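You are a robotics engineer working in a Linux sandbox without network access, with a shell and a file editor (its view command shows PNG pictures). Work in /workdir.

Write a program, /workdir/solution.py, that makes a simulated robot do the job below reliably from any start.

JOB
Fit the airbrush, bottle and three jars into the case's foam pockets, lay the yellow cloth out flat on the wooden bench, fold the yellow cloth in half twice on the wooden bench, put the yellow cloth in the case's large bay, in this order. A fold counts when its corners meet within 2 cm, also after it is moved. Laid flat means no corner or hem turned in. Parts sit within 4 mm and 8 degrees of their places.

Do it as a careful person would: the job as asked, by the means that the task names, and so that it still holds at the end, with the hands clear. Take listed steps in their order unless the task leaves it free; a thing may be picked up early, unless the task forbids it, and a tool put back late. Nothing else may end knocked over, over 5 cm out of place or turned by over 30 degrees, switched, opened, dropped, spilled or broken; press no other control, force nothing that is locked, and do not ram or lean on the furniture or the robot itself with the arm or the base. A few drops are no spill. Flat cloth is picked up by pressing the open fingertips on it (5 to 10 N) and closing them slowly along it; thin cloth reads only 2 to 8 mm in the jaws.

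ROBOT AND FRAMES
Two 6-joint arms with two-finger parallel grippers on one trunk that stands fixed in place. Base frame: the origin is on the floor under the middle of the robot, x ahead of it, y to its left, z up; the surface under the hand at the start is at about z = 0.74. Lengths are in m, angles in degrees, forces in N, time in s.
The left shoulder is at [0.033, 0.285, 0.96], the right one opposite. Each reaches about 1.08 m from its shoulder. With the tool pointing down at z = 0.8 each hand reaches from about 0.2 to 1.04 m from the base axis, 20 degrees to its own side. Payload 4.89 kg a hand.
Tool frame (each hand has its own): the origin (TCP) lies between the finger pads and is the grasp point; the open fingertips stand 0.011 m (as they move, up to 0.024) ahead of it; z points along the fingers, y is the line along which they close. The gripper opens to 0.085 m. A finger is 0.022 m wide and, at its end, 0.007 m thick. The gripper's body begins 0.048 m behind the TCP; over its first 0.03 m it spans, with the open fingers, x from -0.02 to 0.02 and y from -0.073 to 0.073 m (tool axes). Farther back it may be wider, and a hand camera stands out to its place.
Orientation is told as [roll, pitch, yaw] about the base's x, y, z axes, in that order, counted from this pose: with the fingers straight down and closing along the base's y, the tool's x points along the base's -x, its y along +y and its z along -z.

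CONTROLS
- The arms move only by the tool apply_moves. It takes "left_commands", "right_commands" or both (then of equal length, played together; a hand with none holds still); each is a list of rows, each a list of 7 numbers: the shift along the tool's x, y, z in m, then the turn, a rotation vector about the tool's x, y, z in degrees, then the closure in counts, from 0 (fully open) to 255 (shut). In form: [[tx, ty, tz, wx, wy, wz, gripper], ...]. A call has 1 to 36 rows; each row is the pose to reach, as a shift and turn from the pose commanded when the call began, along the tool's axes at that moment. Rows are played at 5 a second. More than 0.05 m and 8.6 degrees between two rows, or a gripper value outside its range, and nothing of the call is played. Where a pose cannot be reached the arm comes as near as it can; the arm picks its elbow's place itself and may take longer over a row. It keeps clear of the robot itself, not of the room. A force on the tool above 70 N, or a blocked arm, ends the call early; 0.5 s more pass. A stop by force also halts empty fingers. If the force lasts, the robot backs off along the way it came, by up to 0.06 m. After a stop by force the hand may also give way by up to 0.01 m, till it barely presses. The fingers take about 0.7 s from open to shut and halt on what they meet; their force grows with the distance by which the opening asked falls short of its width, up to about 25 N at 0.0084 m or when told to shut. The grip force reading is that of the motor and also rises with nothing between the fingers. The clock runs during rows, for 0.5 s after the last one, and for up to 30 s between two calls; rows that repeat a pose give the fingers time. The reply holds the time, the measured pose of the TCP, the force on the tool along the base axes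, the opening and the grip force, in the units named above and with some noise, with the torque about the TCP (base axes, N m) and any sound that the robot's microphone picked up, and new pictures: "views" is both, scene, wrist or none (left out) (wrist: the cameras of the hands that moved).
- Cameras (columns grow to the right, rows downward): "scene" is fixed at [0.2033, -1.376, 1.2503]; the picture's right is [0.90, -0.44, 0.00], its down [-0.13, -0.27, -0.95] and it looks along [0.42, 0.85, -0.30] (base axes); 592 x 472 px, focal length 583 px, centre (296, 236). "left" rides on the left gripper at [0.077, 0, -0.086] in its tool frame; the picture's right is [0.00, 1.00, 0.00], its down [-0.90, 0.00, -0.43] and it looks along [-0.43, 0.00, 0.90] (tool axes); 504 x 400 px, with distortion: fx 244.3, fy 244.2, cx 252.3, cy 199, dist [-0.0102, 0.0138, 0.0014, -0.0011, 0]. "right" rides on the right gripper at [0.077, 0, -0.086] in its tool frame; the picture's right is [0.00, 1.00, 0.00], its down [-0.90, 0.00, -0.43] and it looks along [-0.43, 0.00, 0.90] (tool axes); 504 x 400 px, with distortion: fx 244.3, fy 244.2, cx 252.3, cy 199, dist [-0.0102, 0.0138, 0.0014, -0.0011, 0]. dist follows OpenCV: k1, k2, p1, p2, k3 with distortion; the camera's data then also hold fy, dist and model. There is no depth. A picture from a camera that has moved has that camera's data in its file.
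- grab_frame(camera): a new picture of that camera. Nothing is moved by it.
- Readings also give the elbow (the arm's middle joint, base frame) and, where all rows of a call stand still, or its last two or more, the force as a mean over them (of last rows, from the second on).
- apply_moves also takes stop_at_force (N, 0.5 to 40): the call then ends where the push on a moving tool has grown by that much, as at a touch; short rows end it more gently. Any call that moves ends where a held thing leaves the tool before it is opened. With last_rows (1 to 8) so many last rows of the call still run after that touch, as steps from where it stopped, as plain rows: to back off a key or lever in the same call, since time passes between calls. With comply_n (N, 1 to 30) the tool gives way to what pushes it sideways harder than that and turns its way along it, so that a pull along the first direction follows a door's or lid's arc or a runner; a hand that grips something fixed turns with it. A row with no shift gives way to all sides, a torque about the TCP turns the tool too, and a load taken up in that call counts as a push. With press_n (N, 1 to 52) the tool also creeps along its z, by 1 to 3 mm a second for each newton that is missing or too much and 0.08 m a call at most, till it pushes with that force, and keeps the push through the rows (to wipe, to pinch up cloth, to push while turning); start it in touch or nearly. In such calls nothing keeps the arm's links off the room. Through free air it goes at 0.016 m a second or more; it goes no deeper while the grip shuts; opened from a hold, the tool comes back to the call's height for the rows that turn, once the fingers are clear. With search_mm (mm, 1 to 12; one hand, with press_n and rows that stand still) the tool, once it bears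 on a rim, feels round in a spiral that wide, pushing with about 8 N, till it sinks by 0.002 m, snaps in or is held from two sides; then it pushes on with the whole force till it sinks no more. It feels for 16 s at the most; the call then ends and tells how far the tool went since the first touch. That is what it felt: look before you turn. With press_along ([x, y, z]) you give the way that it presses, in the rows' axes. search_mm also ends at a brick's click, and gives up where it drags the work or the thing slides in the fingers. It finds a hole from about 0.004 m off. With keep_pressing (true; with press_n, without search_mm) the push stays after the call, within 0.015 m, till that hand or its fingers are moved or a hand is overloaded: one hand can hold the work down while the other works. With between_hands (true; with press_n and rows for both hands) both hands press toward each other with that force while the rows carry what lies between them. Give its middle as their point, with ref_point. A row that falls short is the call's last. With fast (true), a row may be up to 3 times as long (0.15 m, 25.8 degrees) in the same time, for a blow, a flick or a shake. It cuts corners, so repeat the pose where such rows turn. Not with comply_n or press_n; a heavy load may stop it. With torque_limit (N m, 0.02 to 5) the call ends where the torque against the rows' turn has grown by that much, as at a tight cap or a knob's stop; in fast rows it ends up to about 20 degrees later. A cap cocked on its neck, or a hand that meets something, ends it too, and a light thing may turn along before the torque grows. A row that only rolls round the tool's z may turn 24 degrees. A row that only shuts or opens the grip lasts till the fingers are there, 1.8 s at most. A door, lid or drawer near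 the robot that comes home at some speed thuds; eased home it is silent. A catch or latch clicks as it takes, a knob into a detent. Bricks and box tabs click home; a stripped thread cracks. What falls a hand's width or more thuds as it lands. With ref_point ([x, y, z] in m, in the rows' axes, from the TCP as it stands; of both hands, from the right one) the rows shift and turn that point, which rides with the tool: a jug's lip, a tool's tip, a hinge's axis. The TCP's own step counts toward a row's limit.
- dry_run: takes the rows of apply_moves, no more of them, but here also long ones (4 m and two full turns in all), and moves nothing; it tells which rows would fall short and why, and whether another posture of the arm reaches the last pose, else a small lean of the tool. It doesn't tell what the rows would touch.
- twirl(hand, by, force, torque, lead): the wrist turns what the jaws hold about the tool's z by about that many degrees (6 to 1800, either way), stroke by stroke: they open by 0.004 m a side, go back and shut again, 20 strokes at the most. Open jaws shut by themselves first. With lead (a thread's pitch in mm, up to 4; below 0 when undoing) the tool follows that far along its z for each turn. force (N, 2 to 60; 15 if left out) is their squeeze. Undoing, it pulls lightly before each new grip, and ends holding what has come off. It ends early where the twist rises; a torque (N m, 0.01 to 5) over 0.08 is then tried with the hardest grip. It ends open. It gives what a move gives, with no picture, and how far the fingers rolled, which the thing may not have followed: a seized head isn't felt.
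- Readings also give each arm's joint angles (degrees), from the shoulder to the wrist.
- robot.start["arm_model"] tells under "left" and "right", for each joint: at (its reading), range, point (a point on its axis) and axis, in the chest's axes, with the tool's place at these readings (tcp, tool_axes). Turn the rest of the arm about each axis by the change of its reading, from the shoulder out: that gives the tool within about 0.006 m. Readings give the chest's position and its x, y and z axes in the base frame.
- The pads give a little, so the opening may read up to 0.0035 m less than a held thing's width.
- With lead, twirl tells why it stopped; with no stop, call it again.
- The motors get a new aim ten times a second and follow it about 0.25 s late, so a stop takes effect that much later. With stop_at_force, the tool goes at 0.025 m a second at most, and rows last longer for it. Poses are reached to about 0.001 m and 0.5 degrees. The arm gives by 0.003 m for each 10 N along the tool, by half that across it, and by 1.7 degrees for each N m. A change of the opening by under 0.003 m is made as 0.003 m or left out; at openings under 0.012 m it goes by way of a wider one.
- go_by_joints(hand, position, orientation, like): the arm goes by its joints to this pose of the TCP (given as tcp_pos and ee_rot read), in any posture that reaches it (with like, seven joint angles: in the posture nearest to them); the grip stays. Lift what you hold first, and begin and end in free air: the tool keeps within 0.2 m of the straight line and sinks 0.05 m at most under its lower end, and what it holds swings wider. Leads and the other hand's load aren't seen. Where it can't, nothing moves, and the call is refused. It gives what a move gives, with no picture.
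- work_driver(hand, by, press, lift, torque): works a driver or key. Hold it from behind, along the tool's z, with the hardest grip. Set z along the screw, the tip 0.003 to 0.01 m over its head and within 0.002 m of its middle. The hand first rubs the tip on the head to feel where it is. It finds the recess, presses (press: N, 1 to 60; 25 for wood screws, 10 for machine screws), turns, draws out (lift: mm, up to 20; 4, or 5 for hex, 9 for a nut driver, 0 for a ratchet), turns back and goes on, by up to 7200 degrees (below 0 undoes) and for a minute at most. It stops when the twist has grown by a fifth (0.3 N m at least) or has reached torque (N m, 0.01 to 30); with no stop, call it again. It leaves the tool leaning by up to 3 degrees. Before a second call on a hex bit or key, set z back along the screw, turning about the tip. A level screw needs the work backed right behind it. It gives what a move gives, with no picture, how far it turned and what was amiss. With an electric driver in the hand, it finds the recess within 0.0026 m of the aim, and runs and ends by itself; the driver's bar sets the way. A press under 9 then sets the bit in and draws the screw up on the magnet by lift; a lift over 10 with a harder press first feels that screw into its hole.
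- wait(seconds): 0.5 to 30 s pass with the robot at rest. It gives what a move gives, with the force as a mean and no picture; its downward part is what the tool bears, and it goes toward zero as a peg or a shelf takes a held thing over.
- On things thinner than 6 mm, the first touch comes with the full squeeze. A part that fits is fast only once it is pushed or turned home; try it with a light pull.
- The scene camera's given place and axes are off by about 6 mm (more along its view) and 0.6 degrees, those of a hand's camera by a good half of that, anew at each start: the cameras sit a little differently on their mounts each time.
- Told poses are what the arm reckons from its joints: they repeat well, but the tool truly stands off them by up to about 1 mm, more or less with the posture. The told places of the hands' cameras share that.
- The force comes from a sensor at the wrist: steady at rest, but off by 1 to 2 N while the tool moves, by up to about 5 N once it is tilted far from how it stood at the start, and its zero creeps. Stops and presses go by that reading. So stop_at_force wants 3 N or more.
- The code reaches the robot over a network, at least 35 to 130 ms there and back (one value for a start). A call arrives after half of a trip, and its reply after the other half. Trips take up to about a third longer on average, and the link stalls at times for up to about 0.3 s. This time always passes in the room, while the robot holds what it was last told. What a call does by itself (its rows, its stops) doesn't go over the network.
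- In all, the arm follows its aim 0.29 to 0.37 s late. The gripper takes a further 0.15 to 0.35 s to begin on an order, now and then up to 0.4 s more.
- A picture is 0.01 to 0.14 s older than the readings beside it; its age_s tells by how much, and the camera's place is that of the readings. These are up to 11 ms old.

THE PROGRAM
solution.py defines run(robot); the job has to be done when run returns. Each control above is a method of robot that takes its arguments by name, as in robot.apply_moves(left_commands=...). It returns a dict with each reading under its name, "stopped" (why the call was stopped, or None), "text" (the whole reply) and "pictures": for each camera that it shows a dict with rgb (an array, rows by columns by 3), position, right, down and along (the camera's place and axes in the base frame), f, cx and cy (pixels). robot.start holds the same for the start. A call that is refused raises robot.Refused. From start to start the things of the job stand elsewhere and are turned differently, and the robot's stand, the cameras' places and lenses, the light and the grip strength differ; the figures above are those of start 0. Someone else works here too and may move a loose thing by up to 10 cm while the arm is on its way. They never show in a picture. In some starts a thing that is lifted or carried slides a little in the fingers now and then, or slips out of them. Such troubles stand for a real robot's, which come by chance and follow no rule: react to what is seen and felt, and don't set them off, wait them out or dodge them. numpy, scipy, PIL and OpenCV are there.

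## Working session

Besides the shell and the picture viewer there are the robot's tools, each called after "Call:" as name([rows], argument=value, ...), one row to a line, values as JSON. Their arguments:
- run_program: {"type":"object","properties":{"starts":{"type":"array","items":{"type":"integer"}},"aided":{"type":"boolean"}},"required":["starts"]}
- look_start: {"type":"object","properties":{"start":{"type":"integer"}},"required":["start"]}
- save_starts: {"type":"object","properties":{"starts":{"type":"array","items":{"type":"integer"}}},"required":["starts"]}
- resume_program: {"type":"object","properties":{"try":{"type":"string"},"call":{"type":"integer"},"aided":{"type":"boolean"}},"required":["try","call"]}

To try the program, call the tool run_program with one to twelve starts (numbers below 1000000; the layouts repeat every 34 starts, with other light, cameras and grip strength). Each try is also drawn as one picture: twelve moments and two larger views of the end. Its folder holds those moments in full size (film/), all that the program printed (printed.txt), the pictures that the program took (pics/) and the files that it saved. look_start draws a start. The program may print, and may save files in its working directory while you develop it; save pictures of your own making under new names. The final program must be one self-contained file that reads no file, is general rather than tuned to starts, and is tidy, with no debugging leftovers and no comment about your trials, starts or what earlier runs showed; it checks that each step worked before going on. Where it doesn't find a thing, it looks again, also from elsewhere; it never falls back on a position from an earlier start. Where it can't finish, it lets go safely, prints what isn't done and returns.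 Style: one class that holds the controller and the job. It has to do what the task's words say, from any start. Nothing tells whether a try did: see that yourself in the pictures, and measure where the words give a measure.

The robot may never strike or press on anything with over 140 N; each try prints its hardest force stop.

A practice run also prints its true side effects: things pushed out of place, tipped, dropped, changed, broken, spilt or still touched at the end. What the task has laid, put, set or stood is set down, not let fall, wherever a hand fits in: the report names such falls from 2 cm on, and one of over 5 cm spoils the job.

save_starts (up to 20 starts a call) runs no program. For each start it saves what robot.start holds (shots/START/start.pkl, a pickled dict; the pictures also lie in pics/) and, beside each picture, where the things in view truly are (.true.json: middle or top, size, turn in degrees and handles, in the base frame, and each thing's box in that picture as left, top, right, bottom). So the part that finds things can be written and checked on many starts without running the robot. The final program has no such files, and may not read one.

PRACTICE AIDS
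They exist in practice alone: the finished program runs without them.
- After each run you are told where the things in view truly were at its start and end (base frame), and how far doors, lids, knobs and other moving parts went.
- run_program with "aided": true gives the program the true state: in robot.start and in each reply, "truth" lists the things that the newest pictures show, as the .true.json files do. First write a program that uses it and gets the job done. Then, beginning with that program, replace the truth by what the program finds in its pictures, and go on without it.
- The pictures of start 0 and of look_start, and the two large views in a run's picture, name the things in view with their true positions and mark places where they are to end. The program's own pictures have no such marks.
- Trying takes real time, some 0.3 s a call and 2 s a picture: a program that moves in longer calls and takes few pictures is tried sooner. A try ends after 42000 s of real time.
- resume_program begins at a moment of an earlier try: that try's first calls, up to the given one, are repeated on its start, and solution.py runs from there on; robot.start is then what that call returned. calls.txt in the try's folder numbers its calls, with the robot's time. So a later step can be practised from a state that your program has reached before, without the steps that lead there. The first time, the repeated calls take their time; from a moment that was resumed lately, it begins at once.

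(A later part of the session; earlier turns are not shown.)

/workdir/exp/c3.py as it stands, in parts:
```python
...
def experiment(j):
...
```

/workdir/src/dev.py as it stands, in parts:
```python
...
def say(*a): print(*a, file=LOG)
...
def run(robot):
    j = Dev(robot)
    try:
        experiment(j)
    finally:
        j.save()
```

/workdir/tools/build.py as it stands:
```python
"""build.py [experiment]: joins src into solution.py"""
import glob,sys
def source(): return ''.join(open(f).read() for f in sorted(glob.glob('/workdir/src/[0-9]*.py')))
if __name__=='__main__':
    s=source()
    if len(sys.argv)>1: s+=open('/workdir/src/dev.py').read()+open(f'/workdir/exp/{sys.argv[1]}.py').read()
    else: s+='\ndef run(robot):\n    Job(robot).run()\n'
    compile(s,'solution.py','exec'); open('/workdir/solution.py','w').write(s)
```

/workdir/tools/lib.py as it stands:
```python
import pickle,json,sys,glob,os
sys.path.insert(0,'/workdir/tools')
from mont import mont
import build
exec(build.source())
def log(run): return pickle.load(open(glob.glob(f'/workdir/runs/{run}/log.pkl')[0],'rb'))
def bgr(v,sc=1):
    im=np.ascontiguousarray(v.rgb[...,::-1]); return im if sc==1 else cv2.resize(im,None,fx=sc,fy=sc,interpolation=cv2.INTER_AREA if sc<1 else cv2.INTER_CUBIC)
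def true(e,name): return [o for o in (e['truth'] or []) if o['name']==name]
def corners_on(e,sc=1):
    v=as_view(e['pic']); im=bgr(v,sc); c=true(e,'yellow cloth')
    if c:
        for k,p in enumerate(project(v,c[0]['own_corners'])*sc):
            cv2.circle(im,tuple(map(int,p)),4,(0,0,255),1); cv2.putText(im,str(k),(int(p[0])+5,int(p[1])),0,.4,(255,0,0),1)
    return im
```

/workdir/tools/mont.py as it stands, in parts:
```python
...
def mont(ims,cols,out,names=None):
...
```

```bash
cd /workdir && python3 - <<'E'
import re
s=open('src/dev.py').read()
s=s.replace("""        experiment(j)
    finally:""","""        experiment(j)
    except Exception as e:
        import traceback; say(traceback.format_exc()); print('ERR', repr(e)[:120])
    finally:""")
open('src/dev.py','w').write(s)
E
for s in 5 16 14 1 8 12 18 20; do echo == $s; grep -E "^(length|hold|w |span|PINCH|stretch)" runs/006_start$s/dev.txt | cut -c1-150; done; grep -B3 -A2 -i "force\|141" runs/006_start20/dev.txt | cut -c1-330 | head -20
```

```text
== 5
length 0.15600000000000003 201 w 0.0038
hold (array([0.018, 0.056, 0.132]), array([ 0.966, -0.259,  0.   ]), 0.06)
w 0.0026
== 16
length 0.16 618 w 0.0056
hold (array([0.02 , 0.024, 0.136]), array([0.866, 0.5  , 0.   ]), 0.08)
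w 0.0
== 14
length 0.14800000000000002 60 w 0.006
hold (array([0.057, 0.009, 0.124]), array([0., 1., 0.]), 0.045)
w 0.0
== 1
length 0.14800000000000002 240 w 0.0057
hold (array([0.017, 0.053, 0.124]), array([ 0.966, -0.259,  0.   ]), 0.08)
w 0.0
== 8
length 0.15600000000000003 250 w 0.0064
hold (array([0.059, 0.029, 0.132]), array([-1.,  0.,  0.]), 0.06)
w 0.0
== 12
length 0.228 5908 w 0.0032
hold (array([ 0.004, -0.001,  0.204]), array([1., 0., 0.]), 0.08)
w 0.0036
length 0.272 14637 w 0.004
hold (array([-0.013,  0.065,  0.191]), array([0.789, 0.615, 0.   ]), 0.08)
w 0.0024
span 0.20213572173171176
PINCH V 0 n 6 left w 0.0 0.0 corner in tool [-0.02  -0.026 -0.071]
PINCH V 0 n 6 right w 0.0024 0.0024 corner in tool [-0.013 -0.02  -0.05 ]
PINCH V 1 n 6 left w 0.0024 0.0019 corner in tool [-0.018  0.014 -0.073]
PINCH V 1 n 6 right w 0.0029 0.0029 corner in tool [-0.015 -0.001 -0.022]
stretch 0.23368538679172904 0.228
PINCH V 2 n 10 left w 0.0076 0.0036 corner in tool [ 0.003 -0.005 -0.007]
PINCH V 2 n 10 right w 0.0019 0.0019 corner in tool [ 0.001 -0.002 -0.024]
stretch 0.27883955960372625 0.2595054142017079
PINCH V 3 n 10 left w 0.0024 0.0019 corner in tool [ 0.011 -0.038 -0.014]
PINCH V 3 n 10 right w 0.0024 0.0024 corner in tool [-0.013 -0.015 -0.002]
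stretch 0.23413111711175857 0.22691132629289354
== 18
length 0.272 11569 w 0.0028
hold (array([0.011, 0.029, 0.248]), array([0.966, 0.259, 0.   ]), 0.08)
w 0.0018
length 0.368 19056 w 0.0018
hold (array([-0.003, -0.05 ,  0.285]), array([ 0.662, -0.75 ,  0.   ]), 0.08)
w 0.0024
span 0.28965999033349427
PINCH V 0 n 10 left w 0.0028 0.0024 corner in tool [-0.019 -0.003 -0.04 ]
PINCH V 0 n 10 right w 0.0032 0.0032 corner in tool [-0.01  -0.022 -0.047]
stretch 0.2937044262519719 0.2818010290967725
PINCH V 1 n 10 left w 0.0066 0.0024 corner in tool [-0.008 -0.     0.011]
PINCH V 1 n 10 right w 0.008 0.0028 corner in tool [-0.006 -0.    -0.026]
stretch 0.22747766923370744 0.22050331063274312
== 20
length 0.2 2892 w 0.0044
hold (array([0.019, 0.03 , 0.176]), array([-0.5  ,  0.866,  0.   ]), 0.08)
w 0.0031
length 0.34800000000000003 23117 w 0.0031
hold (array([ 0.009, -0.046,  0.282]), array([ 0.621, -0.784,  0.   ]), 0.08)
w 0.002
span 0.2857464260493908
PINCH V 2 n 10 left w 0.0027 0.0027 corner in tool [-0.001 -0.001 -0.024]
PINCH V 2 n 10 right w 0.034 0.0343 corner in tool [ 0.02  -0.001 -0.01 ]
stretch 0.3008519901878663 0.29270049538734977
   [69/725] l [0.6101, 0.2059, 1.1203] [0.1, 0.3, -89.7] w=0.0031 F=[0.0, -0.8, -0.1] | r [0.61, -0.0751, 1.1206] [-0.3, -0.1, 90.3] w=0.002 F=[-0.7, 0.0, -0.9] lee 0.155 
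CLOTH level {'centre': [0.612, 0.049, 1.046], 'top_z': 1.142, 'own_corners': [[0.631, 0.241, 1.122], [0.541, -0.001, 1.007], [0.619, -0.157, 1.019], [0.621, 0.126, 0.873]], 'lies_open': 0.18}
   [71/753] l [0.4596, 0.2253, 1.0536] [0.2, -0.2, -90.0] w=0.0031 F=[0.5, -0.2, 0.2] | r [0.4599, -0.055, 1.0535] [0.1, 0.0, 89.7] w=0.002 F=[-0.1, -0.2, -0.3] lee 0.134 
   [75/806] l [0.7778, 0.2252, 0.7719] [-0.6, 0.5, -89.8] w=0.0031 F=[-1.1, -1.3, 2.0] | r [0.777, -0.0542, 0.7709] [0.0, 0.0, 90.1] w=0.002 F=[-0.6, 0.1, -0.3] lee 0.061 stopped in row 17 (left hand): the force on the tool passed its limit 
   [77/824] l [0.7783, 0.2241, 0.7717] [-0.5, 0.6, -89.8] w=0.0354 F=[-0.3, 0.3, 0.4] | r [0.777, -0.0545, 0.7707] [0.0, 0.0, 90.1] w=0.0347 F=[-0.2, -0.2, -0.5] lee 0.063 
   [79/836] l [0.7781, 0.2251, 0.8725] [-0.5, 0.6, -89.8] w=0.0354 F=[0.2, -0.2, -0.4] | r [0.7772, -0.0545, 0.8706] [0.0, 0.0, 90.1] w=0.0347 F=[-0.2, 0.0, -0.9] lee 0.110 
--
   [134/1271] l [0.5694, 0.2103, 1.1] [0.1, 0.1, -90.0] w=0.0027 F=[0.3, -0.8, -0.6] | r [0.5699, -0.0801, 1.1003] [0.0, 0.1, 89.9] w=0.0347 F=[-0.7, 0.1, 0.1] lee 0.149 
   [135/1281] l [0.5699, 0.2125, 1.0998] [0.2, 0.1, -90.0] w=0.0027 F=[-0.2, -0.4, -0.8] lee 0.150 
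stretch 0.3008519901878663 0.29270049538734977
CLOTH stretched {'centre': [0.587, 0.206, 0.881], 'top_z': 1.098, 'own_corners': [[0.651, 0.265, 0.809], [0.595, 0.126, 0.744], [0.543, 0.141, 0.821], [0.569, 0.212, 1.076]], 'lies_open': 0.16}
   [137/1296] l [0.4503, 0.2102, 1.0642] [-0.2, -0.1, -90.1] w=0.0027 F=[0.4, 0.1, 0.0] | r [0.4497, -0.0796, 1.0639] [-0.1, 0.1, 90.0] w=0.0347 F=[-0.1, -0.1, -0.1] lee 0.139 
   [141/1328] l [0.7798, 0.2102, 0.7702] [-0.1, -0.1, -90.1] w=0.0027 F=[0.8, -1.5, 2.8] | r [0.7788, -0.0792, 0.768] [0.1, -0.3, 90.0] w=0.0354 F=[-0.9, -0.4, -0.3] lee 0.061 
   [148/1377] l [0.7791, 0.2113, 0.7692] [-0.1, -0.1, -90.1] w=0.0347 F=[-0.1, 0.3, 0.3] | r [0.7786, -0.0791, 0.7682] [0.1, -0.3, 90.0] w=0.0347 F=[-0.5, -0.1, 0.0] lee 0.060 
   [150/1384] l [0.7795, 0.2106, 0.8694] [-0.1, -0.1, -90.1] w=0.0347 F=[0.8, -0.6, 0.3] | r [0.7789, -0.0788, 0.8677] [0.2, -0.3, 90.0] w=0.0347 F=[-0.4, -0.7, -0.7] lee 0.108 
```

```bash
cd /workdir && cat tools/mont.py && python3 - <<'E'
exec(open('tools/lib.py').read())
ims=[]
for s in (5,16,1,12,18,20):
    L=log(f'006_start{s}')
    print(s,[(k,e['cam'][0],e['tag']) for k,e in enumerate(L)][:18]) if s==12 else 0
    for k in (0,2,5,6): ims.append(corners_on(L[k],.6))
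mont(ims,4,'v/a.png') if 0 else None
import inspect; print(inspect.signature(mont))
E
```

```text
"""mont.py out cols scale files..."""
import sys,cv2,numpy as np,os
def mont(ims,cols,out,names=None):
    h=max(i.shape[0] for i in ims); w=max(i.shape[1] for i in ims)
    rows=(len(ims)+cols-1)//cols; S=np.zeros((rows*h,cols*w,3),np.uint8)
    for k,i in enumerate(ims):
        i=i.copy()
        if i.ndim==2: i=np.dstack([i]*3)
        if names: cv2.putText(i,str(names[k]),(3,14),0,.45,(255,255,255),3); cv2.putText(i,str(names[k]),(3,14),0,.45,(0,0,200),1)
        S[k//cols*h:k//cols*h+i.shape[0],k%cols*w:k%cols*w+i.shape[1]]=i
    cv2.imwrite(out,S)
if __name__=='__main__':
    sc=float(sys.argv[3]); fs=sys.argv[4:]
    ims=[cv2.imread(f) for f in fs]
    ims=[cv2.resize(i,(int(504*sc),int(400*sc)),interpolation=cv2.INTER_AREA if sc<1 else cv2.INTER_CUBIC) for i in ims]
    mont(ims,int(sys.argv[2]),sys.argv[1],[os.path.basename(f)[:-4] for f in fs])
12 [(0, 'l', 'hang1'), (1, 'l', ''), (2, 'l', ''), (3, 'l', ''), (4, 'l', ''), (5, 'l', ''), (6, 'l', ''), (7, 's', 'took tip'), (8, 'r', 'hang2'), (9, 'r', ''), (10, 'r', ''), (11, 'r', ''), (12, 'r', ''), (13, 'r', ''), (14, 'r', ''), (15, 's', 'took rim'), (16, 's', 'level'), (17, 'l', 'laid')]
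(ims, cols, out, names=None)
```

```bash
cd /workdir && python3 - <<'E'
exec(open('tools/lib.py').read())
ims=[];nm=[]
for s in (5,16,1,12,18,20):
    L=log(f'006_start{s}')
    for k in (0,2,5,6): ims.append(corners_on(L[k],.6)); nm.append(f'{s}:{k}')
mont(ims,4,'v/a.png',nm)
E
```

```text
(no output)
```

View /workdir/v/a.png

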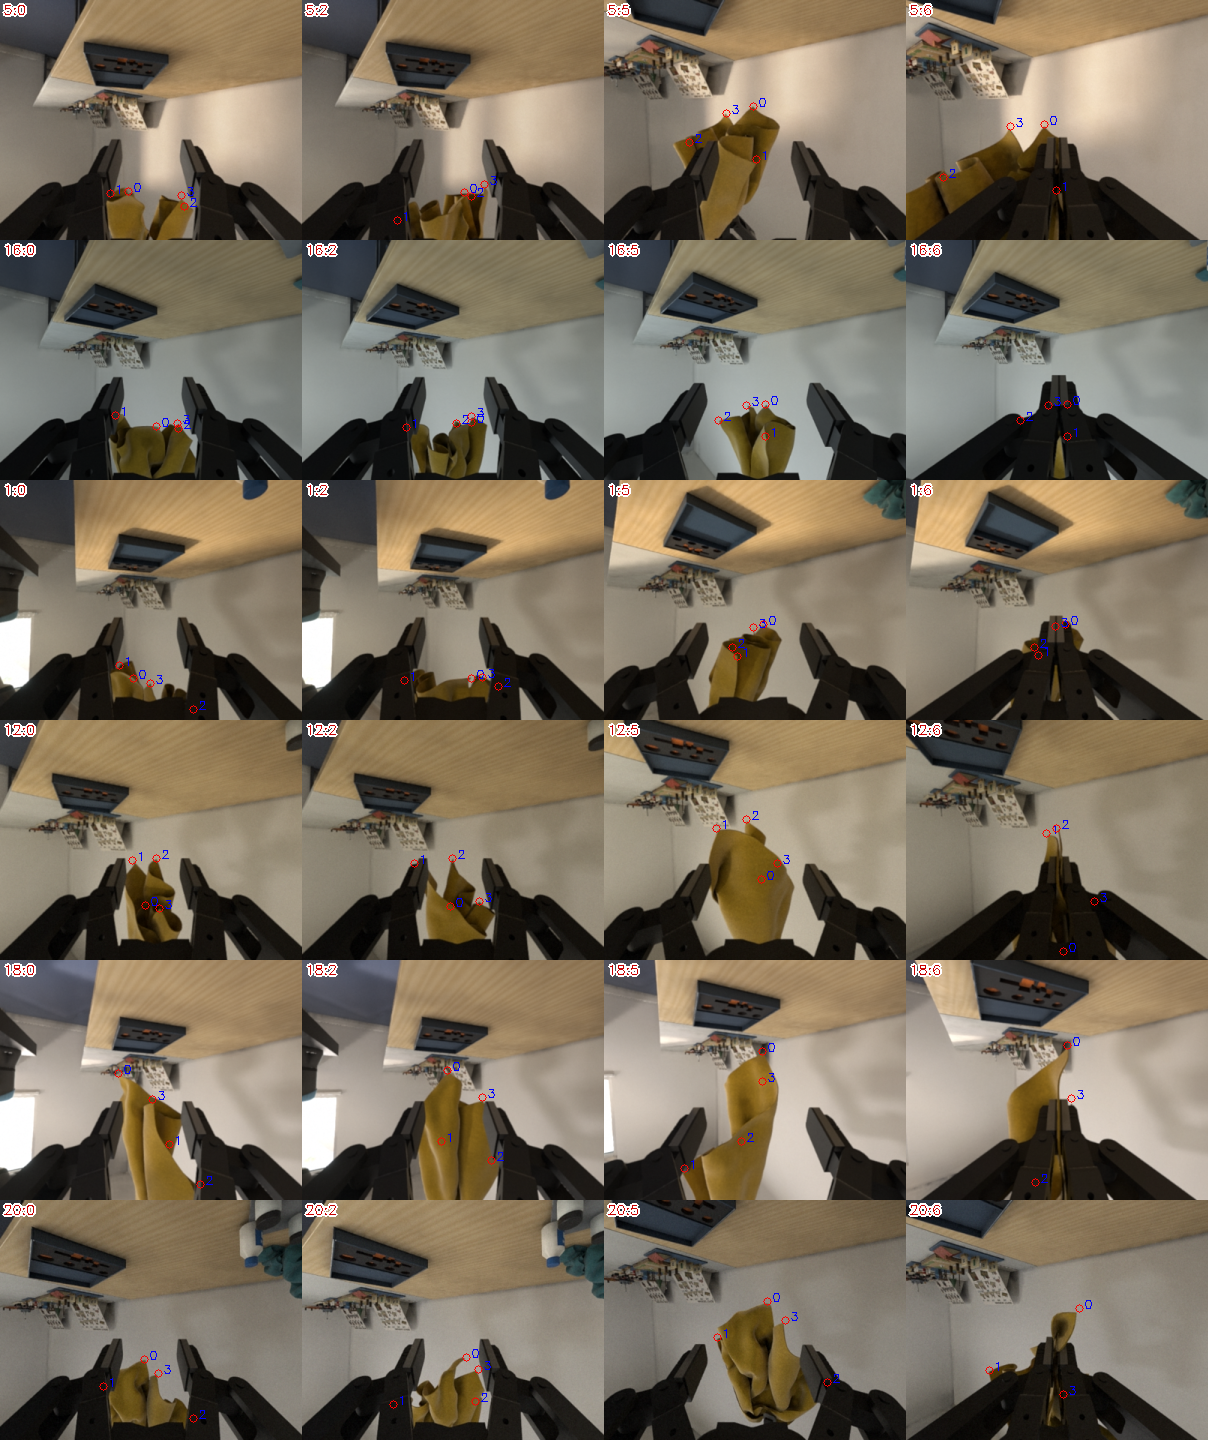

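```bash
cd /workdir && python3 - <<'E'
exec(open('tools/lib.py').read())
ims=[];nm=[]
for s in (12,18):
    L=log(f'006_start{s}')
    for k,e in enumerate(L):
        if e['tag'] in('laid',): ims.append(corners_on(e,.6)); nm.append(f'{s}:{k} {e["tag"]}')
        if e['tag'] in('stretched','level'): ims.append(cv2.resize(corners_on(e,1)[20:320,60:438],(302,240))); nm.append(f'{s}:{k} {e["tag"]}')
mont(ims,4,'v/a.png',nm)
E
```

```text
(no output)
```

View /workdir/v/a.png

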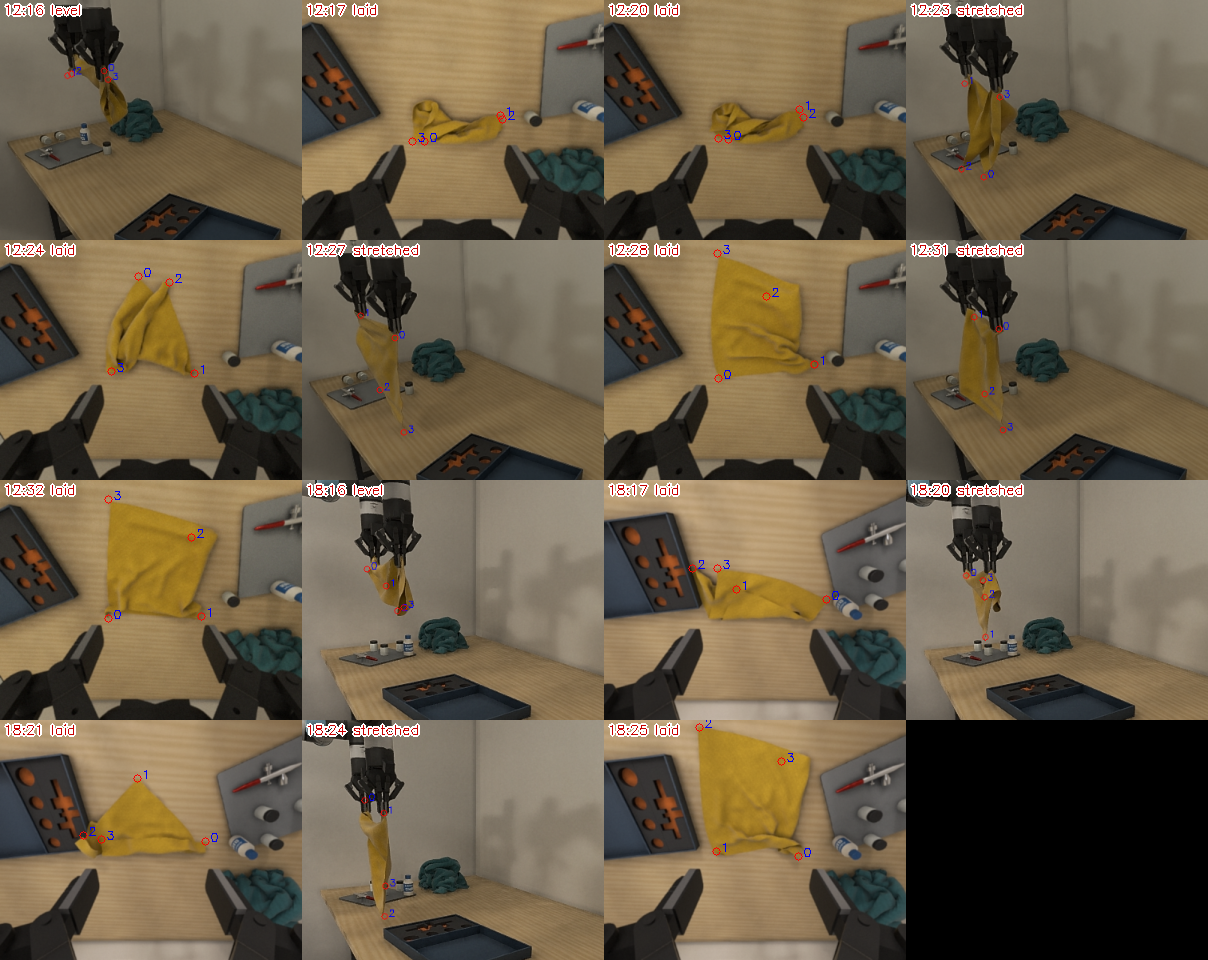

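```bash
cd /workdir && python3 - <<'E'
exec(open('tools/lib.py').read())
ims=[];nm=[]
for s in (18,20):
    L=log(f'006_start{s}')
    for k in (9,10,11,12,13,14):
        im=corners_on(L[k],1.0)[::-1,::-1][0:400,130:374]; ims.append(np.ascontiguousarray(im)); nm.append(f'{s}:{k}')
    e=L[9]; print(np.round(np.array(true(e,'yellow cloth')[0]['own_corners'])-e['reading']['left_tcp_pos'],3).tolist())
mont(ims,6,'v/a.png',nm)
E
```

```text
[[-0.003, 0.052, -0.036], [0.014, 0.012, -0.206], [0.047, -0.076, -0.387], [0.044, 0.005, -0.299]]
[[-0.001, 0.045, -0.002], [0.046, -0.015, -0.253], [-0.032, -0.064, -0.389], [-0.025, 0.016, -0.248]]
```

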